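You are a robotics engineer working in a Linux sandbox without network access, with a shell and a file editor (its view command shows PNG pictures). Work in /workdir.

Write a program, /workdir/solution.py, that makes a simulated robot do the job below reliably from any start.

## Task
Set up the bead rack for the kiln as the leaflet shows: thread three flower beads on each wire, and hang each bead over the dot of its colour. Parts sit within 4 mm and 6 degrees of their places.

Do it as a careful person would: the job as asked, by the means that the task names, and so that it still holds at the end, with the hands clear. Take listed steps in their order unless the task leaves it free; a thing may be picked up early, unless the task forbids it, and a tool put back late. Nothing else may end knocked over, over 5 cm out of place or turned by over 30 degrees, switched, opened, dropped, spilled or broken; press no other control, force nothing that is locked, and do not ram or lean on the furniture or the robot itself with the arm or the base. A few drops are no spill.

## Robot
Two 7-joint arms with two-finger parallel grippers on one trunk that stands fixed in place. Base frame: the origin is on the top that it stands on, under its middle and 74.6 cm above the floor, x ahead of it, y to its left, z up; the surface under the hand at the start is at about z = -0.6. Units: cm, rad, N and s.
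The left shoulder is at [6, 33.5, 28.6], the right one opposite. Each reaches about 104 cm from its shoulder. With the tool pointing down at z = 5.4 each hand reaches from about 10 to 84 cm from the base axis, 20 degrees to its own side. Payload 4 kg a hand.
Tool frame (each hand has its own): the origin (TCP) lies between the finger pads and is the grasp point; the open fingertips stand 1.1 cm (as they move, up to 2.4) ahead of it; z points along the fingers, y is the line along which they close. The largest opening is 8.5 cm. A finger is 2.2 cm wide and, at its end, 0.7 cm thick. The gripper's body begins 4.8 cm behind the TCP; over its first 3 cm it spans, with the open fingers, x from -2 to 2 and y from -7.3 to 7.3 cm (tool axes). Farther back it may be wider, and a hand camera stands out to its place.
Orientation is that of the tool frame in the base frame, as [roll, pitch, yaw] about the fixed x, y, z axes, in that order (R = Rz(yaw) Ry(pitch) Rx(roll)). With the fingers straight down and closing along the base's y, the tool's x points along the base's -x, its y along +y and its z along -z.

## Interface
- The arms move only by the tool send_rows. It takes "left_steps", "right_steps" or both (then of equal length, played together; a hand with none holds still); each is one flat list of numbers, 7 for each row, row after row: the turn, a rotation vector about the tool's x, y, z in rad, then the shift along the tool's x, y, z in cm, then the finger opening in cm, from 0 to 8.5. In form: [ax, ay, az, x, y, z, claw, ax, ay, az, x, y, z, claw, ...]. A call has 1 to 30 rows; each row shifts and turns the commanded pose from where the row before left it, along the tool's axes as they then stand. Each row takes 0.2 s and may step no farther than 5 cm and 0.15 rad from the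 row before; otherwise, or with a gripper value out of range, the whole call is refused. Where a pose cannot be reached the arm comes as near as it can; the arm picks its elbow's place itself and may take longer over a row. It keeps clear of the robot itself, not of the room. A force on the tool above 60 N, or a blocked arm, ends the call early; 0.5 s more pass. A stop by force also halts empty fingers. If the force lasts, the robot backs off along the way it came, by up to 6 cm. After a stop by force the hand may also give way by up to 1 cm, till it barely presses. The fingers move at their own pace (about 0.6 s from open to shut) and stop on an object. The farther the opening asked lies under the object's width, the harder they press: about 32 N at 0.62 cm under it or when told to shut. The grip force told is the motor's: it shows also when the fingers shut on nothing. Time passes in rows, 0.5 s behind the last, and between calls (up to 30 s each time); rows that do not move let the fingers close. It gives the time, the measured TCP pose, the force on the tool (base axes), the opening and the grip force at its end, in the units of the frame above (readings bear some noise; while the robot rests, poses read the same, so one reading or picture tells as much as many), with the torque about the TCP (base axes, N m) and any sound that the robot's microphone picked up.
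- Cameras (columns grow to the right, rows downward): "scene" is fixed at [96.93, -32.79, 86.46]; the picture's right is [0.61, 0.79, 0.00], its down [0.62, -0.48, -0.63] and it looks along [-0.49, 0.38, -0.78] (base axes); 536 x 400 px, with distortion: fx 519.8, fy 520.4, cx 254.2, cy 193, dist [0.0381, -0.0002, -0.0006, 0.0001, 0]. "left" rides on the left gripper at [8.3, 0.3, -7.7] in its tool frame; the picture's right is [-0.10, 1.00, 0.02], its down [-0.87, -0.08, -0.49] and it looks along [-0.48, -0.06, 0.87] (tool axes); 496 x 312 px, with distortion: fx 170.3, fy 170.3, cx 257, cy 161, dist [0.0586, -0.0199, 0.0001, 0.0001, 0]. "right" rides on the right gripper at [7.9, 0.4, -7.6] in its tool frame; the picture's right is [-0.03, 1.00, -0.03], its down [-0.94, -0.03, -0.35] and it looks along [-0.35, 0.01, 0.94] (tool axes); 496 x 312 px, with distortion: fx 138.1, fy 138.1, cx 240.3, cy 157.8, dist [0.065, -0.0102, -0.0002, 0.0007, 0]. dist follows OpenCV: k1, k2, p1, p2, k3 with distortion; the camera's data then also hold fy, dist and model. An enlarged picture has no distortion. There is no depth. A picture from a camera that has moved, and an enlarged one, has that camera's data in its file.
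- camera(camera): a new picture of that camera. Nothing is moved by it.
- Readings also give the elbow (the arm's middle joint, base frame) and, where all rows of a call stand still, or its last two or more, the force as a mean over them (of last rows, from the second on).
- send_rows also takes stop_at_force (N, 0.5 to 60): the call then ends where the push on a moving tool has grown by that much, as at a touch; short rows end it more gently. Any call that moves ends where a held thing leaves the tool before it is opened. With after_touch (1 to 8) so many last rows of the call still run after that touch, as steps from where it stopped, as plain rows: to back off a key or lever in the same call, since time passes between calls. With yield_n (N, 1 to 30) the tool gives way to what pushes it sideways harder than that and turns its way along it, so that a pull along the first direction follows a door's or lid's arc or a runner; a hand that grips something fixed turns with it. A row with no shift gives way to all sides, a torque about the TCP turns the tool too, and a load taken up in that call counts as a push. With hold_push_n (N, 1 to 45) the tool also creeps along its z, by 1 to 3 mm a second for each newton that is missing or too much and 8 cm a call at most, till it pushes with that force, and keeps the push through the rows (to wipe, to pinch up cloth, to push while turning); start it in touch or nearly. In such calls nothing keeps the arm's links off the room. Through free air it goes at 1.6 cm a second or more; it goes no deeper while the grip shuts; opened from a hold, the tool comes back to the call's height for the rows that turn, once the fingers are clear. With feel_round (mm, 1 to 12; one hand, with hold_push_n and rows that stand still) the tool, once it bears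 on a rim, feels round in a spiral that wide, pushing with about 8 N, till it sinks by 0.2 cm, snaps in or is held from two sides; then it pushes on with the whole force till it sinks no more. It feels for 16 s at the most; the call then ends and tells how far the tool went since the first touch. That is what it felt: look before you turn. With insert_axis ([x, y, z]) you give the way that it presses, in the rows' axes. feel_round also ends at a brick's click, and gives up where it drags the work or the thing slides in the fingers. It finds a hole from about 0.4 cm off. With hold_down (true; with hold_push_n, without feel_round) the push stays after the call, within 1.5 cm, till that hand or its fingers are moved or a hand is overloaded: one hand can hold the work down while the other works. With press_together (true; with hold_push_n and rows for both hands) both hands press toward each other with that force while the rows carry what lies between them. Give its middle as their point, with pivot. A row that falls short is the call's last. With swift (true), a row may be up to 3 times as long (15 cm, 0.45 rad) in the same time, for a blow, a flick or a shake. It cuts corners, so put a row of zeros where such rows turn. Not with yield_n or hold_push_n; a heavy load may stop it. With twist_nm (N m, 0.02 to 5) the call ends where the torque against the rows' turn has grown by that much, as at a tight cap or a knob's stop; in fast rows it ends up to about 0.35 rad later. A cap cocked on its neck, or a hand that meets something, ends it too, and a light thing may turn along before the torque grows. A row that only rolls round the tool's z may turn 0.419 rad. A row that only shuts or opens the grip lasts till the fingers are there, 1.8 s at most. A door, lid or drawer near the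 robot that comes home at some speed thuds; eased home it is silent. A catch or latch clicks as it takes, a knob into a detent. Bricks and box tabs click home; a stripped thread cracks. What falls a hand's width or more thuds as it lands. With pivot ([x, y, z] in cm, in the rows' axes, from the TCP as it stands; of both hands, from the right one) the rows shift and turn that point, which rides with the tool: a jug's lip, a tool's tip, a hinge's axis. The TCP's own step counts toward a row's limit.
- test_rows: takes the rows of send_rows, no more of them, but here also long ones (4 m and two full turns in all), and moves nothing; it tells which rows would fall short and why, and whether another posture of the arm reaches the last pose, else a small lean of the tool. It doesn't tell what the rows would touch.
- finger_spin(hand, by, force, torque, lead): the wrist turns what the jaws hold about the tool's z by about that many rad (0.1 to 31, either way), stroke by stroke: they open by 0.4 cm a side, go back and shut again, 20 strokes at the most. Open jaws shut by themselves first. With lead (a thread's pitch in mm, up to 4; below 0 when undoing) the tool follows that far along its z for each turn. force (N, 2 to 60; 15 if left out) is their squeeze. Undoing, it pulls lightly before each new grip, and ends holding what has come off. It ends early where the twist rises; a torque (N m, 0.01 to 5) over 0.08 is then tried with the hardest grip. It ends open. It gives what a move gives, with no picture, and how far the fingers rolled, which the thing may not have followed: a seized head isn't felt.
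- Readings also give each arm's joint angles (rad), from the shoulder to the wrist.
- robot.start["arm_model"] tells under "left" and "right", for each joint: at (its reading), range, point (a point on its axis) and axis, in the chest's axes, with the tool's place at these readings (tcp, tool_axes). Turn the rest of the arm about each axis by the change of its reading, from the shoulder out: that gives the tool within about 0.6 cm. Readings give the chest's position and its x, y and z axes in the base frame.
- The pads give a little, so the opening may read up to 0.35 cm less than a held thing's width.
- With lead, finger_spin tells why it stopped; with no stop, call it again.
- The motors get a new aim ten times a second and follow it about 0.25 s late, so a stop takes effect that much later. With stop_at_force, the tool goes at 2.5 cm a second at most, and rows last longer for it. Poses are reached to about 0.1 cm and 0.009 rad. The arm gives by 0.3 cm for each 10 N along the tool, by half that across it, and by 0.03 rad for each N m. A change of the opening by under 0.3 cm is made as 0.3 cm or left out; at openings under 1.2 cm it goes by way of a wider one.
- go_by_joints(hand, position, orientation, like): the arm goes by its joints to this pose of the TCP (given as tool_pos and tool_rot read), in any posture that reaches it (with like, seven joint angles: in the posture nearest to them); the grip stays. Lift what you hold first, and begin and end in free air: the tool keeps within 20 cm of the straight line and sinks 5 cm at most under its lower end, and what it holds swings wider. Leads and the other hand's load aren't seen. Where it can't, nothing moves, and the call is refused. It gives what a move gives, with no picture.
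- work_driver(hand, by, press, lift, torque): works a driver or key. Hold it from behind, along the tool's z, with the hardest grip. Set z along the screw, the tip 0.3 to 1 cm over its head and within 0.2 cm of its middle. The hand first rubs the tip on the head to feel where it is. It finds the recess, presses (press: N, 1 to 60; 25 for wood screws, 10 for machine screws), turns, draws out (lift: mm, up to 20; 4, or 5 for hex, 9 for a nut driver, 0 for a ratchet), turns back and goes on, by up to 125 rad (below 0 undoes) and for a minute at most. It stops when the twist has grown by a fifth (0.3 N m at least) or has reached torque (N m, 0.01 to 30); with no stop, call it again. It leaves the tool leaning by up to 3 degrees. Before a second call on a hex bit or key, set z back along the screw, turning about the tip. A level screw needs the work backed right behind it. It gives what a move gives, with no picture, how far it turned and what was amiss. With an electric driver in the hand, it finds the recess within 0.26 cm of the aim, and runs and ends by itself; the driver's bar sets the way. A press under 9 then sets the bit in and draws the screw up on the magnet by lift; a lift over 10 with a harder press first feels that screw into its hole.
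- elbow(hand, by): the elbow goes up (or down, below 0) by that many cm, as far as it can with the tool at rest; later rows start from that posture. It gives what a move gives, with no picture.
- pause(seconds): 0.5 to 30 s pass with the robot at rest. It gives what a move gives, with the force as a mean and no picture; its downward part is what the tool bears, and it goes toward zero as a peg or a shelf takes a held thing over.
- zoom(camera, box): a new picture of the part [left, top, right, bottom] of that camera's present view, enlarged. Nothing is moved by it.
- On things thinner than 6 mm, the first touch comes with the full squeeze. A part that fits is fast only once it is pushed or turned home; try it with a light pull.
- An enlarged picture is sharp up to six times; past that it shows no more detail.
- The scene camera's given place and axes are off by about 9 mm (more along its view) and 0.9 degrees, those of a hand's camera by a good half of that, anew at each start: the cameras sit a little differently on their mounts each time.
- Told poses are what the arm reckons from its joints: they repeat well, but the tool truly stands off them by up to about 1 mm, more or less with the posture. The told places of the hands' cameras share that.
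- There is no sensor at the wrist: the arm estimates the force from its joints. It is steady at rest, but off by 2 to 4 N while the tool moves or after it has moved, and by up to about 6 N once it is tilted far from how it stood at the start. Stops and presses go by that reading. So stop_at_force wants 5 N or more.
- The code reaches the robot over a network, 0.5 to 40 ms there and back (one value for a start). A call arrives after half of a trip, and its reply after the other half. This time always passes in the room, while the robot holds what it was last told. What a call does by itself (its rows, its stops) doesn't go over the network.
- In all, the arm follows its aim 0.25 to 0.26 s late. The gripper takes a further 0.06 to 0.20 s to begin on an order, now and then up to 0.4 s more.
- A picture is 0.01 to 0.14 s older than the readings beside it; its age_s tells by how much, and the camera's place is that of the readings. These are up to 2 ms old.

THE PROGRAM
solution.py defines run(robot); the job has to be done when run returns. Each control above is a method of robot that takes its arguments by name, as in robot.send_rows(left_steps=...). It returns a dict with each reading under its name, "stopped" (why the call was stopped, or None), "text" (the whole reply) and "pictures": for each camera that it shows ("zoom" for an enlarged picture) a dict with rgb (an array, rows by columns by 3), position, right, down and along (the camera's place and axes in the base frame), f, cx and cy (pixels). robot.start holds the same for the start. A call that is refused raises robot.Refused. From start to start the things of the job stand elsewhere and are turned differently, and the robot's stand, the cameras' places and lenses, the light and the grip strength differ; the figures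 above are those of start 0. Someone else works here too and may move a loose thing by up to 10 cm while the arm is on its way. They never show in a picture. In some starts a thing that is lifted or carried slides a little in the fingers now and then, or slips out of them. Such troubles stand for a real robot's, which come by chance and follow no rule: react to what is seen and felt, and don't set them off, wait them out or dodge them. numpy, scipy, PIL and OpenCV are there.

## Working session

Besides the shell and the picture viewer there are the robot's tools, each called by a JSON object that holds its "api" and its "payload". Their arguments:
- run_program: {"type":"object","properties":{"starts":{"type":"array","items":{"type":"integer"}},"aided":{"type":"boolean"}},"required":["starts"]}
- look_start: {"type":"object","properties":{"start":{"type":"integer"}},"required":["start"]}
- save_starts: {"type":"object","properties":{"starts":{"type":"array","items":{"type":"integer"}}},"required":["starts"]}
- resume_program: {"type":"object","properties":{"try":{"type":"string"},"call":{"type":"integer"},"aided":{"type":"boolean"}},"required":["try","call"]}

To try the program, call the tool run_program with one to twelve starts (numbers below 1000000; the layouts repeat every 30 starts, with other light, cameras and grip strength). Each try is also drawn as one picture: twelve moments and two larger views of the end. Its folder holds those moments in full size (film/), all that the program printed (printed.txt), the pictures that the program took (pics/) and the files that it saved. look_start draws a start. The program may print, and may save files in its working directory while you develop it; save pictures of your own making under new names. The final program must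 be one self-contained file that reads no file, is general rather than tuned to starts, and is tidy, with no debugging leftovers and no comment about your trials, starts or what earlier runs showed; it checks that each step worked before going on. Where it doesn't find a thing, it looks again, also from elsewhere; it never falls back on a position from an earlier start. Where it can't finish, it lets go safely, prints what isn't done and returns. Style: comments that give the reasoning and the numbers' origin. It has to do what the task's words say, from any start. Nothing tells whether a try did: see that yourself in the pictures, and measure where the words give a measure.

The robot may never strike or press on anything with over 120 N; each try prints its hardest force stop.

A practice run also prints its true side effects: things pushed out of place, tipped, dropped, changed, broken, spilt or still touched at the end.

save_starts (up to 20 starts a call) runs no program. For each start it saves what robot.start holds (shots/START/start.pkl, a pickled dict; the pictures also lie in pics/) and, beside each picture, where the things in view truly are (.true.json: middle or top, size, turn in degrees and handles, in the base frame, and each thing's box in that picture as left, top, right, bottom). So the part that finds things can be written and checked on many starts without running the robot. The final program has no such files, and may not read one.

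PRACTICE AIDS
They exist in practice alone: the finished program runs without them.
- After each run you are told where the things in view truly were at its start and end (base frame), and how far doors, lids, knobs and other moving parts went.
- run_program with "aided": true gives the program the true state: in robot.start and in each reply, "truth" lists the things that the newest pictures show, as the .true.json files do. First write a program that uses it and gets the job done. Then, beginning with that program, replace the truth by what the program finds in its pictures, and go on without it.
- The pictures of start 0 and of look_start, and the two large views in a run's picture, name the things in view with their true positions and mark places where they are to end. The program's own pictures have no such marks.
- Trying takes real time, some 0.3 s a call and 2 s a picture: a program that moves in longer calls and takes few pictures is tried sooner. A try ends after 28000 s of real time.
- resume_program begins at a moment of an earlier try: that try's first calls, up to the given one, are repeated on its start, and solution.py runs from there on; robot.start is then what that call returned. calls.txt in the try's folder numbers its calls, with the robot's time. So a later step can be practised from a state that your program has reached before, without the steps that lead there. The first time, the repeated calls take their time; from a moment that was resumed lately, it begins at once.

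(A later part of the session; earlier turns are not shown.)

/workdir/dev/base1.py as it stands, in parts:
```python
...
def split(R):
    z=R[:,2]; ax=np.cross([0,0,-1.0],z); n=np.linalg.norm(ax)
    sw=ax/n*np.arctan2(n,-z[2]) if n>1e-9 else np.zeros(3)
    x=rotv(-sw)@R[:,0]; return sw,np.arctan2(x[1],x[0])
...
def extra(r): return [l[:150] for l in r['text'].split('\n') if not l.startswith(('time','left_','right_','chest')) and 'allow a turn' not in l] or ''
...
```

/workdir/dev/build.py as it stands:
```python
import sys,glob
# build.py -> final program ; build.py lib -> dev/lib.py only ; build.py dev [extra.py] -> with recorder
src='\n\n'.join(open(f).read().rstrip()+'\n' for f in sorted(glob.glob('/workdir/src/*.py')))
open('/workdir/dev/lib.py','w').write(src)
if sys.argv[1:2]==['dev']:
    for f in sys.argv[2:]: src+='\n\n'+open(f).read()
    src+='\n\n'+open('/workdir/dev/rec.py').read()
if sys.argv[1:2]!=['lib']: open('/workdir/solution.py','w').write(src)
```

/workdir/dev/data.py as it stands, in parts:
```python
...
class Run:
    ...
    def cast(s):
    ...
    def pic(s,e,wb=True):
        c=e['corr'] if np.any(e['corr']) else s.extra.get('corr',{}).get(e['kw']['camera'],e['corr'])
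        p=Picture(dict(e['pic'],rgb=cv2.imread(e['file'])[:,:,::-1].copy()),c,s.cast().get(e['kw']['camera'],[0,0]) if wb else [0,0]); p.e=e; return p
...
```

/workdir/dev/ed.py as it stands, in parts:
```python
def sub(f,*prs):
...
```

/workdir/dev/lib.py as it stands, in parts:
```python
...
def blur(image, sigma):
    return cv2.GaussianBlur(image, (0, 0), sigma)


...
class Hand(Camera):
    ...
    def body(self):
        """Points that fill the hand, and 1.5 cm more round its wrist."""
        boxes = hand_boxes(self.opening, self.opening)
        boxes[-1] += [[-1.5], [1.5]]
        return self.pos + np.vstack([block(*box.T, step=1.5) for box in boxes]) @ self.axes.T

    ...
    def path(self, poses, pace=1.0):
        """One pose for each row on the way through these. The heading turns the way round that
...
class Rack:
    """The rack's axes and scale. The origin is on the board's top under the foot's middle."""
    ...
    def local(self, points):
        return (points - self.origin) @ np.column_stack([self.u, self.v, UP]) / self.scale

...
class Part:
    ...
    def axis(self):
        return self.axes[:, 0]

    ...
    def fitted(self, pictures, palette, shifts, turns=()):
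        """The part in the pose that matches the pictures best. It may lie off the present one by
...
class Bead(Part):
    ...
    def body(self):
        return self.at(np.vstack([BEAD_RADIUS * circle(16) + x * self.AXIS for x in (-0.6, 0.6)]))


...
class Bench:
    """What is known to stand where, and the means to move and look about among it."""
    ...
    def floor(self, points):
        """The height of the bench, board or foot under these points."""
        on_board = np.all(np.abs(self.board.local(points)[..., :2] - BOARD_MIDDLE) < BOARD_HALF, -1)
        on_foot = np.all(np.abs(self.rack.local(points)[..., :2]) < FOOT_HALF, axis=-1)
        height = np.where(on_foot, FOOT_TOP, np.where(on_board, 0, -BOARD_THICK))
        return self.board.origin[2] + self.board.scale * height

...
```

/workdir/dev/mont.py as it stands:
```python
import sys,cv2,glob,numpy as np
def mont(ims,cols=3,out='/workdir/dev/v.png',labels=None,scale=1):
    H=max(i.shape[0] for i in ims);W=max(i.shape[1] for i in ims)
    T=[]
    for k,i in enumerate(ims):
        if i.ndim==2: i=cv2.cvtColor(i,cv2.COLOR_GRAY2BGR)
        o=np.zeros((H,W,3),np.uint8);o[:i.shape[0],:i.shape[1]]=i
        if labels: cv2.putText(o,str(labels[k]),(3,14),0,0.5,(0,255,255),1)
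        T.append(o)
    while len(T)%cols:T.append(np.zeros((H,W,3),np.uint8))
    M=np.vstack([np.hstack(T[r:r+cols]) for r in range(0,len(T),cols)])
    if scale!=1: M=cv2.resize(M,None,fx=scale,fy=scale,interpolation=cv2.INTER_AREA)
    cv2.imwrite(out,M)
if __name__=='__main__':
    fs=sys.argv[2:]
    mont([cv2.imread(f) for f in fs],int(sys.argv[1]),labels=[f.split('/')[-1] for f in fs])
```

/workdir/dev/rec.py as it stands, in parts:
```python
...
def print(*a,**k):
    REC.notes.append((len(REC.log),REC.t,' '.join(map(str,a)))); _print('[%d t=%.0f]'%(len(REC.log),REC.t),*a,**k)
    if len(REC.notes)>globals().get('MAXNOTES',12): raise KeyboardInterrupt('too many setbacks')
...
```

```bash
cd /workdir && cat dev/ed.py && cat dev/data.py && cat dev/spotcheck.py && cat dev/refit.py && cat dev/lk.py && nproc
```

```text
def sub(f,*prs):
    import glob
    f=glob.glob('/workdir/src/'+f+'*')[0]; s=open(f).read()
    for a,b in zip(prs[::2],prs[1::2]):
        if isinstance(a,tuple):
            assert s.count(a[0])==1,(s.count(a[0]),a[0]); i=s.index(a[0]); j=s.index(a[1],i+1) if a[1] else len(s); s=s[:i]+b+s[j:]; continue
        assert s.count(a)==1,(s.count(a),a)
        s=s.replace(a,b)
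    open(f,'w').write(s)
import sys,pickle,glob,json,os,numpy as np,cv2
sys.path.insert(0,'/workdir/dev')
from lib import *
from mont import mont
class Run:
    def __init__(s,name):
        s.name=name; d=s.dir='/workdir/runs/'+name; P=pickle.load(open(d+'/log.pkl','rb')); s.start=P['start']; s.log=P['log']; s.extra=P['extra'] or {}
        s.rack=Rack(*s.extra['rack']) if 'rack' in s.extra else None
        fs=sorted(glob.glob(d+'/pics/*_zoom.png'),key=lambda f:int(os.path.basename(f).split('_')[0])); s.z=[e for e in s.log if e['call']=='zoom']
        for i,e in enumerate(s.log): e['i']=i+1
        for e,f in zip(s.z[::-1],fs[::-1]): e['file']=f
    def cast(s):
        if not hasattr(s,'_c'):
            f='/tmp/wb_'+s.name
            if 'cast' in s.extra: s._c=s.extra['cast']; s.pal=Palette.__new__(Palette); s.pal.__dict__=s.extra['pal']; return s._c
            if not os.path.exists(f):
                S={}
                for e in s.z:
                    if 'sight_dots' in e['stack'] or 'find_foot' in e['stack']: S.setdefault(e['kw']['camera'],[]).append(find_dots(s.pic(e,False),s.rack.top,12,0.05)[1])
                pickle.dump(S,open(f,'wb'))
            S=pickle.load(open(f,'rb')); s.pal=Palette(np.array([np.median([x[d][4:6] for v in S.values() for x in v if d in x],0) for d in range(9)]))
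            s._c={c:np.median([p[6:] for x in v for p in x.values()],0)+s.pal.grey for c,v in S.items() if any(v)}
        return s._c
    def pic(s,e,wb=True):
        c=e['corr'] if np.any(e['corr']) else s.extra.get('corr',{}).get(e['kw']['camera'],e['corr'])
        p=Picture(dict(e['pic'],rgb=cv2.imread(e['file'])[:,:,::-1].copy()),c,s.cast().get(e['kw']['camera'],[0,0]) if wb else [0,0]); p.e=e; return p
    def tagged(s,tag): return [s.pic(e) for e in s.z if (e['tag']==tag if isinstance(e['tag'],str) else tag in e['tag']['name'])]
def runs(pat='01[01]_*'):
    return [r for r in (Run(os.path.basename(d)) for d in sorted(glob.glob('/workdir/runs/'+pat))) if r.rack]
def bgr(p): return p.rgb[:,:,::-1].copy()

def palette(r):
    f=r.dir+'/pal.pkl'
    if not os.path.exists('/tmp/pal_'+r.name):
        top=r.rack.at(0,0,FOOT_TOP); H={}
        for p in r.tagged('cal')[:12]:
            for k,s in find_dots(p,top,12,0.05,5)[1].items(): H.setdefault(k,[]).append(s[4:])
        pickle.dump(np.array([np.median(H[k],0) for k in range(9)]),open('/tmp/pal_'+r.name,'wb'))
    return Palette(pickle.load(open('/tmp/pal_'+r.name,'rb')))
def facing(p,X,half=2.2,step=0.042):
    d=unit(X-p.eye); a=unit(np.cross(p.axes[:,1],d)); b=np.cross(d,a); return sheet(X,a,b,half,half,step)
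def colour_of(pal,p,X):
    T=p.sample(p.tones,facing(p,X,0.9)); return min(COLOURS,key=lambda c:np.percentile(pal.unlike(T,c),30))
def overlay(p,part,im=None,col=(0,255,0),k=1):
    im=cv2.resize(bgr(p),None,fx=k,fy=k) if im is None else im
    a,b,w=part.probes(((p.eye-part.centre)@part.axes/part.scale)[None,None],0.001)
    for q in p.project(part.at(a.reshape(-1,3))): cv2.circle(im,tuple(np.clip(((q+.5)*k-.5)*16,-1e5,1e5).astype(int).tolist()),14,col,-1,cv2.LINE_AA,4)
    return im
def beadcases():
    for r in runs():
        pal=palette(r); ps=r.tagged('flower')
        for X in sorted({tuple(p.e['tag']['centre']) for p in ps}):
            pp=[p for p in ps if tuple(p.e['tag']['centre'])==X]; yield r,pal,pp,pp[0].e['tag'],np.array(X),colour_of(pal,pp[0],np.array(X))
# spotcheck.py RUNPREFIX.. : recall / rank of spot_beads on recorded sweep pictures
import os; os.environ['OMP_NUM_THREADS']='1'; os.environ['OPENBLAS_NUM_THREADS']='1'
from data import *
from multiprocessing import Pool
np.set_printoptions(precision=2,suppress=True,linewidth=200)
def one(name):
    r=Run(name); r.cast(); board=Rack(*r.extra['board']); out=[]
    Z=[e for e in r.z if 'sweeps' in e['stack']]
    groups=[]; 
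    for e in Z:
        if e['kw']['camera']=='scene' and groups and groups[-1][-1]['i']==e['i']-1 and len(groups[-1])<4 and groups[-1][-1]['kw']['camera']=='scene': groups[-1].append(e)
        else: groups.append([e])
    tr={}; T={}
    for t in r.start.get('truth',[]): T[t['name']]=t
    for e in r.log:
        for t in e.get('truth') or []: T[t['name']]=t
        tr[e['i']]=dict(T)
    ns=0
    for g in groups:
        if g[0]['kw']['camera']=='scene':
            ns+=1
            if ns!=2: continue
        pics=[r.pic(e) for e in g]
        B=spot_beads(pics,r.pal,board,r.rack)
        C=np.array([t['centre'] for e in g for t in (e.get('truth') or []) if 'flower' in t['name']]).reshape(-1,3)
        C=np.unique(C.round(1),axis=0)
        C=C[C[:,2]<4]; C=C[np.any([p.shows(C,8) for p in pics],axis=0)] if len(C) else C
        P=pics[0].onto(C,board.at(0,0,.4)[2]) if len(C) else C
        s=''; hit=set()
        for b in B[:14]:
            d=np.linalg.norm(P-b.centre,axis=1) if len(P) else np.array([9])
            ok=d.min()<1.2; s+=' %s%s%.2f'%('' if ok else '!',b.stuff[0],b.match)
            if ok: hit.add(d.argmin())
        out.append('%s %d %s %d/%d n=%d%s'%(name[9:],g[0]['i'],g[0]['kw']['camera'][0],len(hit),len(C),len(B),s.replace('0.','.')))
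    return out
names=[os.path.basename(d) for p in sys.argv[1:] for d in sorted(glob.glob('/workdir/runs/%s*'%p))]
with Pool(2) as P: print('\n'.join(sum(P.map(one,names),[])))
# refit.py : refits recorded bead fits with the present lib, compares with truth
import os; os.environ['OMP_NUM_THREADS']='1'; os.environ['OPENBLAS_NUM_THREADS']='1'
from data import *
import lib,collections
from multiprocessing import Pool
np.set_printoptions(precision=2,suppress=True,linewidth=200)
def one(name):
    r=Run(name); r.cast(); out=[]; T=[]; tr={}
    for e in r.log:
        if e.get('truth'): T=e['truth']
        tr[e['i']]=T
    for f in r.extra['fits']:
        a=f['a']
        if a[0] not in KINDS or 'spot_level' in f['stack'] or name=='019_start7' and f['i']>300: continue
        g=getattr(lib,a[0])(*a[1:5]); n=g.fitted([r.pic(r.log[i-1]) for i in f['pics']],r.pal,f['shifts'],f['turns'])
        C=np.array([t['centre'] for t in tr[f['i']] if ('flower' if 'Bead' in a[0] else 'wire') in t['name']] or [[0,0,0]]); c=C[np.linalg.norm(C-f['b'][3],axis=1).argmin()]
        pr=(lambda d:abs(d@g.axis)) if a[0]=='ThreadedBead' else (lambda d:np.linalg.norm(d[:2]))
        out.append((a[0],f['stack'][-1] if f['stack'][-1][0]!='<' else f['stack'][-2],a[1],name.split('start')[1],f['i'],f['b'][5],n.match,pr(f['b'][3]-c),pr(n.centre-c),np.linalg.norm(f['b'][3]-c)))
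    return out
KINDS=sys.argv[1].split(',')
names=[os.path.basename(d) for p in sys.argv[2:] for d in sorted(glob.glob('/workdir/runs/%s*'%p))]
with Pool(2) as P: O=sum(P.map(one,names),[])
pickle.dump(O,open('/tmp/refit.pkl','wb'))
G=collections.defaultdict(list)
for o in O: G[o[:2]+(o[9]<1.2,)].append(o)
for k,v in sorted(G.items()):
    A=np.array([o[5:9] for o in v])
    if k[2]:
        print(k[:2],len(v),'match old',np.percentile(A[:,0],[0,2,50]),'new',np.percentile(A[:,1],[0,2,50]),'err old',np.percentile(A[:,2],[50,95,100]),'new',np.percentile(A[:,3],[50,95,100]))
        print('     weakest',['%s:%d %s %.2f'%(o[3],o[4],o[2][0],o[6]) for o in sorted(v,key=lambda o:o[6])[:3]],'worst',['%s:%d %s %.2f'%(o[3],o[4],o[2][0],o[8]) for o in sorted(v,key=lambda o:-o[8])[:3]])
    else: print(k[:2],'FALSE',['%s:%d %s %.2f>%.2f'%(o[3],o[4],o[2][0],o[5],o[6]) for o in sorted(v,key=lambda o:-o[6])[:6]])
# lk.py RUN colour i j .. : picture and likeness
from data import *
r=Run(sys.argv[1]); print(r.cast(),r.pal.hues); ims=[]
for a in sys.argv[2:]:
    if a in COLOURS: c=a; continue
    p=r.pic(r.log[int(a)-1]); L=r.pal.likeness(p.tones,c); ims.append(np.vstack([bgr(p),np.dstack([np.clip(L*48,0,255)]*3).astype(np.uint8)]))
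cv2.imwrite('v.png',np.hstack(ims))
2
```

```bash
cd /workdir && python3 - <<'E'
import sys; sys.path.insert(0,'dev')
from ed import sub
sub('10',('''        # leaves the other two nearly alone. The 6''','''        self.focal, self.centre'''),'''        # leaves the other two nearly alone. The 6 keeps the grain of dark places small.
        mix = np.float32([[0.3, 1, 0.5], [0.55, -1, 0.5], [0.15, 0, -1]])
        self.tones = np.log(blur(np.float32(self.rgb), 0.7) + 6) @ mix - np.float32([0, *cast])
''')
sub('20','''"yellow": [-1.4, 1]}
''','''"yellow": [-1.4, 1]}
    # In sunlight, from a lightness of 5.1 on, the strongest channel runs into its end. Each colour
    # then loses about so many times what is left of it.
    FADING = {"blue": 1.5, "pink": 2.5, "yellow": 1.0}
''','''        return np.clip((tones[..., 1:] @ np.float32(mix) - 0.2) / 0.35, 0, 1)
''','''        strength = tones[..., 1:] @ np.float32(mix)
        lost = self.FADING[colour] * np.maximum(strength + np.float32(self.grey @ mix), 0)
        strength += lost * np.clip((tones[..., 0] - 5.1) / 0.3, 0, 1)
        return np.clip((strength - 0.2) / 0.35, 0, 1)
''')
E
python3 dev/build.py lib && cd dev && time python3 refit.py Bead,ThreadedBead 019 02
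```

```text
('Bead', 'expect_bead') 174 match old [0.3  0.78 0.95] new [0.51 0.92 0.96] err old [0.14 0.24 0.34] new [0.16 0.27 0.35]
     weakest ['68:642 y 0.51', '68:375 b 0.86', '2:481 y 0.91'] worst ['20:433 y 0.35', '2:481 y 0.33', '72:459 y 0.33']
('Bead', 'has_arrived') 105 match old [0.5  0.61 0.96] new [0.77 0.82 0.96] err old [0.13 0.22 0.28] new [0.15 0.24 0.32]
     weakest ['98:247 y 0.77', '98:578 b 0.80', '98:389 b 0.82'] worst ['94:418 y 0.32', '81:246 p 0.28', '86:377 y 0.28']
('Bead', 'inspect') FALSE ['22:340 p 0.98>0.99', '79:919 p 0.80>0.81', '79:932 p 0.81>0.81', '79:1151 p 0.62>0.78', '79:444 p 0.57>0.75', '79:1043 p 0.57>0.73']
('Bead', 'inspect') 495 match old [0.69 0.81 0.96] new [0.73 0.88 0.99] err old [0.08 0.2  0.35] new [0.08 0.18 0.35]
     weakest ['72:173 y 0.73', '74:127 p 0.76', '65:142 b 0.78'] worst ['65:212 y 0.35', '74:127 p 0.27', '3:154 y 0.25']
('Bead', 'settled') FALSE ['22:340 p 0.98>0.99']
('Bead', 'settled') 465 match old [0.71 0.8  0.96] new [0.78 0.89 0.99] err old [0.07 0.16 0.21] new [0.07 0.16 0.2 ]
     weakest ['65:142 b 0.78', '15:163 b 0.80', '84:183 y 0.81'] worst ['85:471 y 0.20', '3:154 y 0.20', '3:148 y 0.19']
('Bead', 'take') FALSE ['22:343 p 1.00>1.00', '79:1163 p 0.31>0.33', '79:912 p 0.33>0.31', '79:925 p 0.26>0.27', '79:935 p 0.27>0.25', '72:365 y 0.42>0.22']
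('Bead', 'take') 464 match old [0.33 0.68 0.95] new [0.39 0.85 1.  ] err old [0.08 0.17 0.64] new [0.08 0.16 0.63]
     weakest ['74:640 y 0.39', '74:580 y 0.39', '74:620 y 0.41'] worst ['74:516 p 0.63', '61:211 b 0.29', '70:192 b 0.28']
('Bead', 'thread') 281 match old [0.57 0.63 0.91] new [0.75 0.83 0.97] err old [0.08 0.17 0.29] new [0.07 0.15 0.25]
     weakest ['94:249 y 0.75', '94:529 y 0.78', '94:411 y 0.81'] worst ['99:529 y 0.25', '98:368 p 0.21', '98:557 p 0.20']
('ThreadedBead', 'beads_on') FALSE ['90:377 y 0.17>0.28', '60:749 y 0.18>0.19', '90:377 p 0.17>0.18', '90:377 b 0.11>0.14']
('ThreadedBead', 'beads_on') 1688 match old [0.38 0.65 0.98] new [0.52 0.87 0.99] err old [0.04 0.14 0.46] new [0.04 0.13 0.24]
     weakest ['97:757 y 0.52', '98:659 p 0.53', '98:650 y 0.56'] worst ['85:298 b 0.24', '20:724 b 0.19', '94:305 p 0.19']
real	2m9.335s
user	3m49.407s
sys	0m8.209s
```

```bash
cd /workdir && cd dev && python3 spotcheck.py 021_start79 021_start98 | cut -c1-170 | head -30; python3 - <<'E'
from data import *
r=Run('021_start79')
for e in r.z:
    if 110<e['i']<125 or 595<e['i']<600: print(e['i'],e['kw'],e['stack'][-3:])
E
```

```text
79 117 s 9/9 n=23 y.92 y.91 y.90 p.86 p.85 b.80 b.79 b.74 !p.68 !p.67 !y.50 !y.50 p.47 !y.47
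79 280 l 0/0 n=4 !y.39 !p.38 !y.29 !p.23
79 283 l 1/1 n=1 b.71
79 288 r 2/2 n=11 p.82 b.80 !p.77 !y.54 !b.42 !p.42 !p.38 !p.30 !y.26 !p.21 !p.21
79 459 l 0/0 n=5 !y.62 !y.56 !y.48 !p.45 !y.40
79 496 l 1/1 n=1 b.70
79 501 r 2/2 n=9 p.82 !p.81 b.79 !y.55 !b.43 !p.40 !p.31 !p.29 !y.26
79 593 r 3/3 n=3 p.80 b.78 p.78
79 598 l 2/2 n=2 y.84 p.37
79 614 l 1/1 n=3 y.89 !y.44 !y.26
79 619 r 1/1 n=4 b.70 !p.34 !p.32 !p.25
79 1026 r 0/0 n=8 !p.90 !p.76 !y.55 !b.42 !p.40 !p.34 !p.32 !y.21
79 1143 r 0/0 n=4 !p.35 !p.32 !p.24 !p.21
98 78 s 9/9 n=33 p.94 y.93 p.93 p.91 y.87 !b.83 y.82 b.82 b.75 b.73 !b.68 !p.66 !p.62 !y.51
113 {'camera': 'left', 'box': [98, 0, 376, 174]} ['find_wires', 'look', 'look']
116 {'camera': 'left', 'box': [145, 87, 341, 210]} ['find_wires', 'look', 'look']
117 {'camera': 'scene', 'box': [0, 200, 268, 400]} ['search', 'sweeps', 'look']
118 {'camera': 'scene', 'box': [103, 146, 334, 319]} ['search', 'sweeps', 'look']
119 {'camera': 'scene', 'box': [200, 101, 403, 253]} ['search', 'sweeps', 'look']
120 {'camera': 'scene', 'box': [269, 69, 453, 206]} ['search', 'sweeps', 'look']
123 {'camera': 'left', 'box': [184, 16, 285, 79]} ['inspect', 'look', 'look']
598 {'camera': 'left', 'box': [188, 26, 447, 189]} ['sweeps', 'look', 'look']
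```

```bash
cd /workdir/dev && python3 lk.py 021_start79 pink 120 598 1026 >/dev/null
```

```text
Traceback (most recent call last):
  File "/workdir/dev/lk.py", line 7, in <module>
    cv2.imwrite('v.png',np.hstack(ims))
                        ~~~~~~~~~^^^^^
ValueError: all the input array dimensions except for the concatenation axis must match exactly, but along dimension 0, the array at index 0 has size 792 and the array at index 1 has size 624
```

View /workdir/dev/v.png

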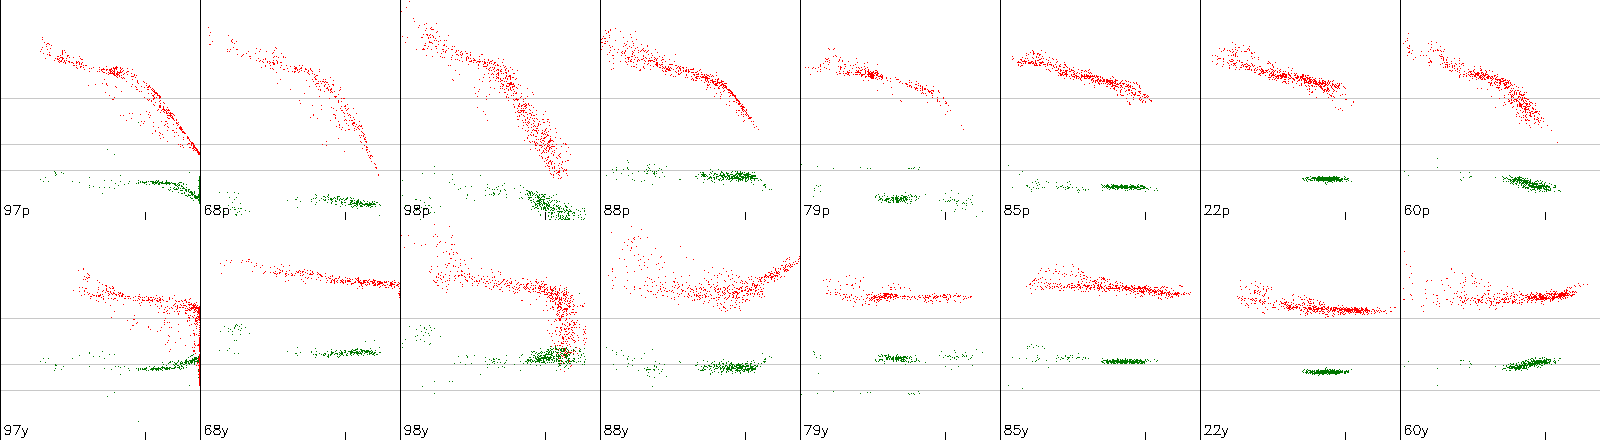

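```bash
cd /workdir/dev && python3 lk.py 021_start79 pink 598 1026 288 >/dev/null
```

```text
(no output)
```

View /workdir/dev/v.png

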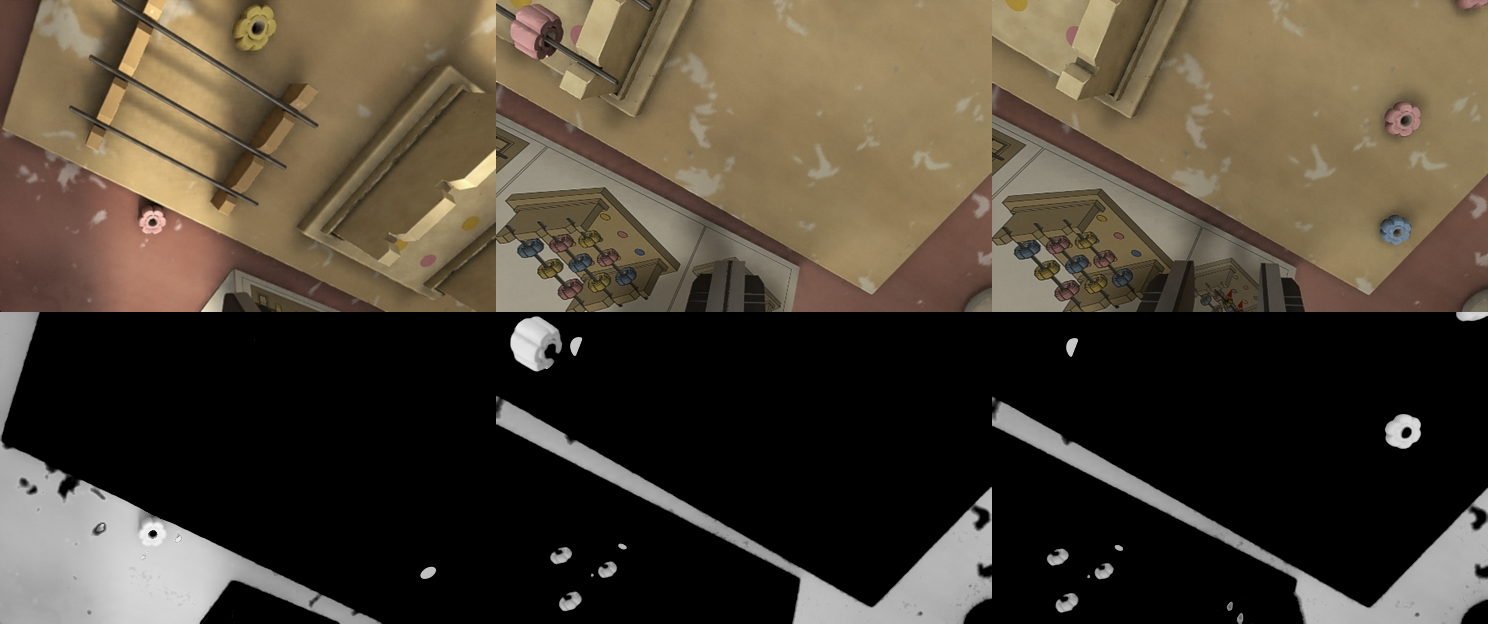

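```bash
cd /workdir/dev && cat > plaus.py <<'E'
import os; os.environ['OMP_NUM_THREADS']='1'; os.environ['OPENBLAS_NUM_THREADS']='1'
from data import *
import lib
from multiprocessing import Pool
np.set_printoptions(precision=2,suppress=True,linewidth=200)
def one(name):
    r=Run(name); r.cast(); out=[]; T=[]; tr={}
    b=Bench.__new__(Bench); b.rack=r.rack; b.board=Rack(*r.extra['board']) if 'board' in r.extra else r.rack
    for e in r.log:
        if e.get('truth'): T=e['truth']
        tr[e['i']]=T
    for f in r.extra['fits']:
        a=f['a']
        if a[0]!='Bead' or f['stack'][-1]!='inspect' or name=='019_start7' and f['i']>300: continue
        n=Bead(*a[1:5]).fitted([r.pic(r.log[i-1]) for i in f['pics']],r.pal,f['shifts'],f['turns'])
        C=np.array([t['centre'] for t in tr[f['i']] if 'flower' in t['name']] or [[0,0,0]]); d=np.linalg.norm(C-n.centre,axis=1).min()
        out.append((name.split('start')[1],f['i'],a[1][0],d<1.2,n.match,abs(n.axis[2]),n.body()[:,2].min()-b.floor(n.centre),(n.body()[:,2]-b.floor(n.body())).min(),len(f['pics']),b.board.local(n.centre)))
    return out
names=[os.path.basename(d) for p in sys.argv[1:] for d in sorted(glob.glob('/workdir/runs/%s*'%p))]
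with Pool(2) as P: O=sum(P.map(one,names),[])
pickle.dump(O,open('/tmp/plaus.pkl','wb'))
fm=lambda o:'%s:%d %s m%.2f az%.2f low%.2f/%.2f n%d %s'%(o[:3]+o[4:])
T=[o for o in O if o[3]]; print(np.percentile([o[6] for o in T],[0,1,50,99,100]),np.percentile([o[7] for o in T],[0,1,50,99,100]))
print('true weak'); [print(' ',fm(o)) for o in T if o[4]<.88]
print('false'); [print(' ',fm(o)) for o in O if not o[3] and o[4]>.55]
E
python3 plaus.py 019 02
```

```text
[-0.6  -0.27  0.05  0.24  0.34] [-0.6  -0.27  0.05  0.24  0.34]
true weak
  15:163 b m0.79 az0.99 low0.02/0.02 n2 [30.26  0.7   0.79]
  3:172 b m0.88 az1.00 low-0.04/-0.04 n2 [30.38 -0.98  0.67]
  65:142 b m0.78 az1.00 low-0.00/-0.00 n2 [25.55 -3.07  0.73]
  68:194 y m0.87 az1.00 low0.04/0.04 n2 [25.3  -8.06  0.75]
  70:189 y m0.83 az1.00 low0.10/0.10 n2 [26.39 -8.69  0.8 ]
  72:173 y m0.73 az0.94 low-0.27/-0.27 n2 [ 22.17 -11.35   0.77]
  73:183 y m0.87 az1.00 low0.12/0.12 n2 [30.22  0.34  0.77]
  74:127 p m0.76 az0.92 low-0.32/-0.32 n2 [-31.65 -10.78   0.77]
  84:183 y m0.81 az1.00 low0.15/0.15 n2 [25.3  -4.58  0.77]
  98:183 y m0.87 az0.99 low-0.12/-0.12 n2 [25.31 -8.18  0.66]
false
  22:340 p m0.99 az1.00 low-0.07/-0.07 n2 [16.47 22.03 -0.58]
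  79:193 p m0.58 az0.83 low-0.63/-0.63 n2 [  1.38 -13.98  -0.56]
  79:196 p m0.57 az0.82 low-1.39/-1.39 n3 [  1.43 -14.23  -1.37]
  79:226 p m0.62 az0.57 low-0.40/-0.40 n2 [  0.64 -13.92  -0.11]
  79:237 p m0.67 az0.02 low2.13/2.13 n2 [-19.56 -13.67   2.55]
  79:265 p m0.68 az0.03 low2.12/2.12 n2 [-19.54 -13.68   2.55]
  79:314 p m0.60 az0.23 low-1.67/-1.67 n2 [-26.61 -13.46  -1.46]
  79:368 p m0.57 az0.84 low-0.58/-0.90 n2 [  1.35 -13.9   -0.54]
  79:371 p m0.56 az0.87 low-1.64/-1.64 n3 [  1.39 -14.39  -1.74]
  79:390 p m0.56 az0.79 low-0.67/-0.67 n2 [  1.6  -13.94  -0.55]
  79:444 p m0.75 az0.03 low2.12/2.12 n2 [-20.73 -13.59   2.55]
  79:453 p m0.60 az0.35 low-1.19/-1.19 n2 [-23.92 -13.48  -0.92]
  79:456 p m0.61 az0.18 low-1.53/-1.53 n3 [-23.77 -13.75  -1.33]
  79:510 p m0.55 az0.62 low-1.54/-1.54 n3 [  0.53 -14.    -1.35]
  79:529 p m0.59 az0.02 low-1.31/-1.31 n2 [-22.03 -13.75  -1.15]
  79:532 p m0.60 az0.04 low-1.32/-1.32 n3 [-22.17 -13.77  -1.15]
  79:547 p m0.57 az0.23 low-1.76/-1.76 n2 [-24.28 -13.49  -1.55]
  79:559 p m0.60 az0.04 low-1.04/-1.04 n3 [-28.9  -13.39  -0.85]
  79:567 p m0.68 az0.25 low-0.37/-0.37 n2 [-28.66 -13.37  -0.05]
  79:570 p m0.68 az0.04 low-1.19/-1.19 n3 [-28.88 -13.5   -1.01]
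  79:627 p m0.73 az0.21 low2.02/1.80 n2 [-24.8  -12.93   2.51]
  79:919 p m0.81 az0.27 low1.90/1.90 n2 [-25.14 -12.22   3.6 ]
  79:932 p m0.81 az0.29 low2.09/2.09 n2 [-25.07 -12.17   3.81]
  79:963 p m0.56 az0.64 low-1.80/-2.20 n2 [ -5.11 -13.8   -1.64]
  79:1003 p m0.69 az0.07 low2.07/2.07 n2 [-16.34 -13.79   2.51]
  79:1012 p m0.59 az0.17 low-1.47/-1.47 n2 [-20.05 -13.84  -1.25]
  79:1043 p m0.73 az0.04 low2.04/2.04 n2 [-19.64 -13.72   2.46]
  79:1061 p m0.58 az0.20 low-1.33/-1.33 n2 [-26.05 -13.59  -1.09]
  79:1066 p m0.63 az0.12 low-1.57/-1.57 n3 [-26.14 -13.69  -1.38]
  79:1072 p m0.56 az0.18 low-1.81/-1.81 n2 [-17.63 -13.95  -1.62]
  79:1081 p m0.60 az0.16 low-1.60/-1.60 n2 [-22.88 -13.8   -1.4 ]
  79:1084 p m0.58 az0.15 low-1.44/-1.44 n3 [-22.8  -13.72  -1.23]
  79:1096 p m0.68 az0.11 low-1.64/-1.64 n2 [-28.66 -13.51  -1.46]
  79:1113 p m0.68 az0.03 low-1.60/-1.60 n2 [-29.17 -13.53  -1.46]
  79:1116 p m0.69 az0.01 low-1.33/-1.33 n3 [-28.86 -13.49  -1.18]
  79:1151 p m0.78 az0.03 low0.58/0.58 n2 [-25.34 -13.62   0.89]
  79:1160 p m0.65 az0.28 low-1.06/-1.06 n2 [-28.12 -13.42  -0.78]
```

```bash
cd /workdir && sed -n 1,340p src/50_job.py
```

```text
HOVER = 3.5             # above a grip, the fingertips clear the part and the camera sees it
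WIRE_GRIP = 3.3         # from the wire's middle: three beads beside the fingers then balance it
WIRE_SLOPE = np.pi / 3  # beads slide down this surely, and the other hand still comes from above
BEAD_WIDE = 2.83        # 2.9 over the petals' tips, 2.76 over their flanks
BEAD_SPARE = 0.9        # of opening: four times what a bead's measured place errs by on each side
IN_PLACE = 0.17         # leaves over half of the 4 mm allowed to the error of measuring


class Job(Bench):
    """The left hand holds a wire aslant, and the right hand threads the beads on it. The wire is
    then laid in its notches, where the beads are slid over their dots."""

    def __init__(self, robot):
        super().__init__(robot)
        self.mishaps = (Setback, robot.Refused)
        self.trouble = None     # where a part was last missed
        self.suspects = []      # parts that may have stayed where they were, but need measuring

    # --- Taking and letting go

    def take(self, hand, part, options, width, spare):
        """Grips a part by the best of these poses, after a last look at it from close by.
        The fingers come with this much to spare or, where there is no room for that, with less."""
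        def approach(opening):
            hand.asked = opening
            return self.go(hand, options, HOVER, hand_boxes(opening, width), [part])

        landmark = part.at(part.landmark)
        eyes = [pos + HOVER * UP + axes @ hand.mount[0] for _, pos, axes in options]
        blocked = hidden(landmark, np.reshape(eyes, (-1, 3)), self.obstacles([part]))
        options = [(cost + 3 * blind, *pose) for (cost, *pose), blind in zip(options, blocked)]
        try:
            pos, axes = approach(width + spare)
        except NoWay:
            pos, axes = approach(width + 0.6)
        picture = hand.look(landmark, min(part.reach, 7) + 1.2)
        seen, riders = part.fitted([picture], self.palette, *part.play()), self.riders(part)
        # If it was just missed here and then found here again, it is only hidden from this side.
        confirmed = np.linalg.norm(self.trouble - part.centre) < 0.4
        self.trouble, self.suspects = part.centre, [part] * (part in self.parts)
        self.forget(part, *riders)
        if seen.match < part.sure_close:
            if not confirmed:
                raise Setback(f"a {part.name} is not where it was")
            seen = part
        spin = seen.axes @ part.axes.T
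        pos, axes = seen.centre + spin @ (pos - part.centre), spin @ axes
        hand.settle(pos + (HOVER - 1) * overhead(axes), axes)
        # A bare wire is so low that the fingertips have to feel for the board.
        extra = 0.4 * (pos[2] - fingertip(width) < self.floor(pos) + 0.15 and axes[2, 2] < -0.999)
        if hand.feel(pos - hand.pos - extra * UP, 0.5) > 0.3 + extra:
            raise Setback(f"the fingers met something beside a {part.name}")
        if abs(hand.grip(0) - width) > 0.15 + 0.1 * width:
            raise Setback(f"the fingers did not close on a {part.name}")
        hand.hold([seen, *sorted(riders, key=lambda bead: bead.centre @ axes[:, 0])])
        hand.load_width, self.suspects = hand.opening, []
        # The jaws have centred it and turned it square to them. Its axis is taken to point to
        # the camera's side, or for a bead upward.
        own = hand.load[0]
        axis = unit(own.axis * [1, 0, 1]) * np.sign(own.axis @ [1, 0, -1])
        hand.load[0] = own.posed(own.centre * [1, 0, 1], frame(axis, np.cross([0, 1, 0], axis)))

    def remeasure(self, hand, pictures, slide, pivot):
        """Finds the held part anew: between the pads it can slide two ways and pivot. The
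        pictures tell those apart poorly, so the simplest account that fits about as well is taken."""
        part, *riders = hand.held()
        shifts = hand.axes.T[::2]
        fits = [part.fitted(pictures, self.palette, *freedom) for freedom in (
            [0.1 * shifts], [slide * shifts], [slide * shifts, pivot * hand.axes[:, 1]])]
        part = next(fit for fit in fits if fit.match > max(each.match for each in fits) - 0.07)
        if part.match > part.sure_close:
            hand.hold([part, *riders])
        return part.match > part.sure_close

    def release(self, hand, opening):
        """Opens the fingers and draws them clear. Gives the part as it was let go."""
        parts, hand.load = hand.held(), []
        self.parts += parts
        self.trouble = hand.pos
        hand.grip(opening)
        hand.move_by(HOVER * UP)
        return parts[0]

    def strain(self, hand, pos, axes):
        """What a pose costs: turning the wrist, and putting the camera out over the board's
        edge, where jars stand about."""
        _, heading, outward = hand.posture(pos, axes)
        camera = self.board.local(pos + axes @ hand.mount[0])[:2]
        overhang = max(0, *(np.abs(camera - BOARD_MIDDLE) - BOARD_HALF))
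        return 0.4 * abs(heading - outward) + 0.2 * overhang

    def lengthwise_grips(self, hand, part, places, depths, width=0.0):
        """Poses with the pads along a part, at one of these places (counted towards the camera's
        side) and the fingertips one of these depths past its landmark. The first of each is best."""
        options = []
        for way, lean in product((part, part.reversed()), (0, 0.15, -0.15, 0.3, -0.3, 0.45, -0.45)):
            axes = way.axes * [1, -1, -1] @ turn([0, lean, 0])
            awkward = 5 * abs(lean) + self.strain(hand, part.centre, axes)
            for place, depth in product(places, depths):
                tips = way.at(place * way.AXIS + way.landmark) + depth * axes[:, 2]
                cost = awkward + 2 * abs(place - places[0]) + 5 * (1 - depth / depths[0])
                options.append((cost, tips - fingertip(width) * axes[:, 2], axes))
        return options

    def free_places(self, hand):
        """Poses that hold the load level just above a free spot of the board, best a handy one."""
        part = hand.load[0]
        lean = np.arctan2(part.axis[2], part.axis[0])
        if isinstance(part, Bead):
            # Leaning farther would bring the cameras down to the board. A bead tips back on its
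            # face from up to 65 degrees, so it does the rest by itself.
            lean = np.clip(wrap(lean + np.pi / 2 - 0.3, np.pi) + 0.3, -0.5, 0.75)
        body = np.vstack([block((-1.1, 1.1), 0, fingertip(hand.opening)),
                          *(each.body() for each in hand.load)])
        things, options = KDTree(self.obstacles()[:, :2]), []
        for spot in self.board.place(block((-32, 37), (-5, 13), 0, step=3)):
            cost = 0.15 * np.linalg.norm(spot - self.board.at(-15, 10)) + 20 * (not self.handy(spot))
            for heading in np.arange(12) * np.pi / 6 if self.floor(spot) < spot[2] + 0.1 else ():
                axes = downward(self.board.angle + heading, lean)
                pos = np.r_[(spot - axes @ part.centre)[:2], spot[2] + 0.25 - (body @ axes[2]).min()]
                room = things.query(pos[:2] + body[::3] @ axes[:2].T)[0].min()
                if room > 1:        # with 3.2 cm all round it can be gripped again from any side
                    options.append((cost + 4 * max(3.2 - room, 0) + self.strain(hand, pos, axes),
                                    pos, axes))
        return options

    def set_down(self, hand):
        pos, _ = self.go(hand, self.free_places(hand), 1.5, hand_boxes(hand.opening + 1.2, 0))
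        hand.feel(pos - hand.pos)
        part = self.release(hand, hand.opening + 1.2)
        if not self.inspect(part, hand):
            raise Setback(f"a {part.name} did not stay where it was laid")

    def drag(self, part):
        """Draws a lying part that is too hemmed in for a grip into the open, by shut fingers
        pressed on its top. The pads hold better than the board does."""
        hand = self.free_hand(part.centre)
        body, things = part.body(), KDTree(self.obstacles([part])[:, :2])

        def ease(way):
            gaps = [things.query((body + share * way)[:, :2])[0].min() for share in np.arange(1, 9) / 8]
            return np.prod(np.minimum(gaps, 0.5)) * min(gaps[-1], 4) / (20 + np.linalg.norm(way))

        way = max((length * level(self.rack.angle + heading * np.pi / 16)
                   for length, heading in product((4, 8, 13), range(32))), key=ease)
        top, options = np.r_[part.centre[:2], body[:, 2].max()], []
        for heading, lean in product(self.rack.angle + np.arange(12) * np.pi / 6, (0, 0.3, -0.3)):
            axes = downward(heading, lean)
            options.append((10 * abs(lean) + self.strain(hand, top, axes),
                            top - fingertip(0) * axes[:, 2], axes))
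        hand.asked = 0
        self.go(hand, options, 1.0, ignoring=[part])
        self.trouble, self.suspects = part.centre, [part.posed(part.centre + way)]
        self.forget(part)
        hand.feel(part.centre - top - UP)
        hand.send(hand.rows(hand.path([(hand.pos + way, hand.axes)], 0.08)), hold_push_n=TOUCH_N)
        hand.move_by(HOVER * UP)
        raise Setback(f"a {part.name} had to be drawn into the open")

    # --- Plates

    def seat_of(self, side):
        middle = self.rack.at(side * SLOT_U, 0, FOOT_TOP + PLATE_HIGH / 2)
        return Plate("wood", self.rack.scale, middle, frame(self.rack.v))

    def seated(self, plate, side):
        seat = self.seat_of(side)
        return (np.all(np.abs((plate.centre - seat.centre) @ seat.axes) < [0.5, 0.4, 0.25])
                and np.all(np.abs(plate.axis @ seat.axes[:, 1:]) < 0.04))

    def seat_plate(self, side):
        if any(self.seated(plate, side) for plate in self.all(Plate)):
            return
        hand = next((hand for hand in (self.left, self.right) if hand.load), None)
        hand = hand or self.take_plate(side)
        if isinstance(hand.load[0], FallenPlate):
            hand = self.hand_over(hand)
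        self.lower_plate(hand, side)
        plate = self.inspect(self.release(hand, 2.5), hand)
        if not plate or not self.seated(plate, side):
            raise Setback("a plate does not stand in its slot")

    def take_plate(self, side):
        """Picks up the nearest plate that can be had, and gives the hand that has it."""
        self.search(spot_plates, {"wood": 2}, self.trouble)
        plates = sorted((plate for plate in self.all(Plate) if not self.seated(plate, -side)),
                        key=lambda plate: np.linalg.norm(plate.centre - self.rack.origin))
        for plate in plates:
            for hand in self.hands_for(plate.centre):
                with suppress(NoWay):
                    if isinstance(plate, FallenPlate):
                        self.take_by_edges(hand, plate)
                    else:
                        self.take_by_faces(hand, plate, (0, 2.5, -2.5))
                    return hand
        for plate in self.all(FallenPlate):
            self.drag(plate)
        self.forget(*plates)
        raise Setback("no plate is to be had")

    def take_by_faces(self, hand, plate, places):
        # At best the pads reach as far again past the notches' bottoms as those are deep.
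        grips = self.lengthwise_grips(hand, plate, places, (2 * NOTCH_DEEP, 1.6, 0.55))
        self.take(hand, plate, grips, PLATE_THICK * plate.scale, 1.5)

    def take_by_edges(self, hand, plate):
        """Grips a fallen plate between two notches, if it can with those to the other hand's side."""
        width = PLATE_HIGH * plate.scale
        grips = [(cost + 2 * (hand.side * axes[:, 0] @ plate.axis > 0), pos, axes)
                 for place in (2.5, -2.5) for cost, pos, axes in
                 self.lengthwise_grips(hand, plate, [place], (1.1, 0.6), width)]
        self.take(hand, plate, grips, width, 1.2)
        if hand.axes[:, 0] @ plate.axis < 0:
            hand.load = [hand.load[0].reversed()]

    def hand_over(self, giver):
        """A plate can go in its slot only when held by its faces. So it is shown to the other hand
        notches first, each hand leaning 45 degrees to its own side. Gives that other hand."""
        taker, options = self.other(giver), []
        for u, askew in product((-14, -7, 0, 7, 14), np.arange(-5, 6) * 0.2):
            toward = level(taker.side * np.pi / 2 + askew)
            pos, axes = giver.pose_for(self.board.at(u, 12, 12),
                                       frame(np.cross(toward, UP), UP - toward))
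            if giver.reaches(pos - 7 * axes[:, 2], axes):       # it has to draw back from there
                options.append((3 * abs(askew) + 0.3 * abs(pos[1]), pos, axes))
        self.go(giver, options, pace=0.6)
        plate = giver.held()[0]
        plate = Plate(plate.stuff, plate.scale, plate.centre, frame(plate.axis, plate.axes[:, 1]))
        self.take_by_faces(taker, plate, (-3.2, 3.2))
        giver.load = []
        giver.grip(giver.opening + 1.2)
        giver.move_by(-7 * giver.axes[:, 2])
        return taker

    def lower_plate(self, hand, side):
        def pose(way):
            return hand.pose_for(self.seat_of(side).centre, frame(way * self.rack.v))

        above = RIM_TOP - FOOT_TOP + 0.5
        _, axes = self.go(hand, [(self.strain(hand, *pose(way)), *pose(way)) for way in (1, -1)],
                          above + 1.5)
        self.check_foot(hand)
        self.remeasure(hand, [hand.look(hand.held()[0].at(Plate.landmark), 12)], 1.5, 0.25)
        pos, axes = pose(np.sign(axes[:, 0] @ self.rack.v))
        hand.settle(pos + above * UP, axes)
        hand.feel(-(above + 0.6) * UP, 0.15)
        # The rim would stop it 1 cm short. Below that the slot narrows, and a plate that is
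        # a degree askew wedges there, so it is pushed on with a slight twisting to and fro.
        if 0.15 < hand.pos[2] - pos[2] < 0.8:
            twists = 0.025 * np.sin(np.linspace(0, 4 * np.pi, 17))
            places = np.linspace(hand.pos, pos - 0.3 * UP, len(twists))
            hand.send(hand.rows([(place, turn(twist * UP) @ axes)
                                 for place, twist in zip(places, twists)]), stop_at_force=20)

    # --- Beads

    def loose(self, colour=None):
        return [bead for bead in self.all(Bead, colour)
                if not any(wire.carries(bead) for wire in self.all(Wire))]

    def bead_grips(self, hand, bead):
        """Poses that grip a bead across its petals, so that the hole stays free. Upright, deep
        and in the middle of the pads is best."""
        if any(wire.covers(bead) for wire in self.all(Wire)):
            return []
        headings, rolls = self.rack.angle + np.arange(24) * np.pi / 12, [0]
        if not bead.flat:
            rolls = [0, 0.15, -0.15]
            headings = bearing(bead.axis) + np.add.outer([0, np.pi], rolls).ravel()
        options = []
        for heading, roll, lean in product(headings, rolls, (0, 0.15, -0.15, 0.3, -0.3, 0.5, -0.5, 0.7)):
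            axes = downward(heading, lean) @ turn([roll, 0, 0])
            cost = (6 * (abs(lean) + abs(roll)) + 5 * abs(axes[:, 1] @ bead.axis)
                    + self.strain(hand, bead.centre, axes))
            for depth, aside in product((0.5, 0.25, 0), (0, 0.6, -0.6)):
                pos = bead.centre - axes @ [aside, 0, fingertip(BEAD_WIDE) - depth * bead.scale]
                options.append((cost + 4 * (0.5 - depth) + 6 * abs(aside), pos, axes))
        return options

    def take_bead(self, hand, bead):
        self.take(hand, bead, self.bead_grips(hand, bead), BEAD_WIDE * bead.scale, BEAD_SPARE)

    def best_grip(self, hand, bead):
        boxes = hand_boxes(BEAD_WIDE * bead.scale + BEAD_SPARE, BEAD_WIDE * bead.scale)
        return next(self.ranked(hand, self.bead_grips(hand, bead), boxes,
                                self.obstacles([bead]), GRIP_ROOM), None)

    def station(self):
        """Where the wire's tip is held for threading: in front of the foot, so that nothing can
        fall on the rack, and to its left, so that the right hand has room. The left wrist (35 cm
        farther left) stays within its room, and the wire's other end 4.5 cm above the board."""
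        tip = self.board.at(12, 10.5, 4.5 + WIRE_LONG * np.sin(WIRE_SLOPE))
        return np.minimum(tip, [np.inf, ELBOW_ROOM - 38, np.inf])

    def handy(self, place):
        """Whether the right hand can fetch from here, upright, while the left holds the wire."""
        return (place[1] < self.station()[1] - 10
                and 28 < np.linalg.norm((place - self.right.shoulder)[:2]) < 69.5)

    def effort(self, bead):
        """0 for a bead that can be threaded from where it lies, 1 if it has to be laid ready
        first, 2 if it cannot be gripped as things stand."""
        grip = self.best_grip(self.right, bead)
        if grip and bead.flat and self.handy(bead.centre) and grip[1][2, 2] < -np.cos(0.2):
            return 0
        return 1 if grip or self.best_grip(self.left, bead) else 2

    def make_handy(self, bead, row):
        """Lays a bead ready for threading, or else clears the way to it."""
        if self.left.load and not (self.handy(bead.centre) and self.best_grip(self.right, bead)):
            self.hang_wire(row)
        for hand in self.hands_for(bead.centre):
            try:
                self.take_bead(hand, bead)
            except NoWay:
                continue
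            self.set_down(hand)
            return
        wires = [wire for wire in self.all(Wire) if wire.hinders(bead) and self.row_of(wire) is None]
        free = [later for later in range(row, 3) if not self.wire_in(later)]
        if self.left.load or not wires or not free:
            self.drag(bead)
        self.take_wire(max(wires, key=lambda wire: wire.hinders(bead)), row)
        self.hang_wire(free[0])

    # --- Wires

    def riders(self, part):
        return list(filter(part.carries, self.all(Bead))) if isinstance(part, Wire) else []

    def order(self, row):
        """A row's colours as they are threaded: the first bead ends up at the left."""
        return self.palette.pattern[row][::-1]

    def notches(self, row):
        """A wire as it should hang. Its axis points right, to the end that beads go on by."""
        middle = self.rack.at(0, (row - 1) * DOT_PITCH[1], WIRE_HUNG)
        return Wire("steel", self.rack.scale, middle, frame(-self.rack.u))

    def row_of(self, wire):
```

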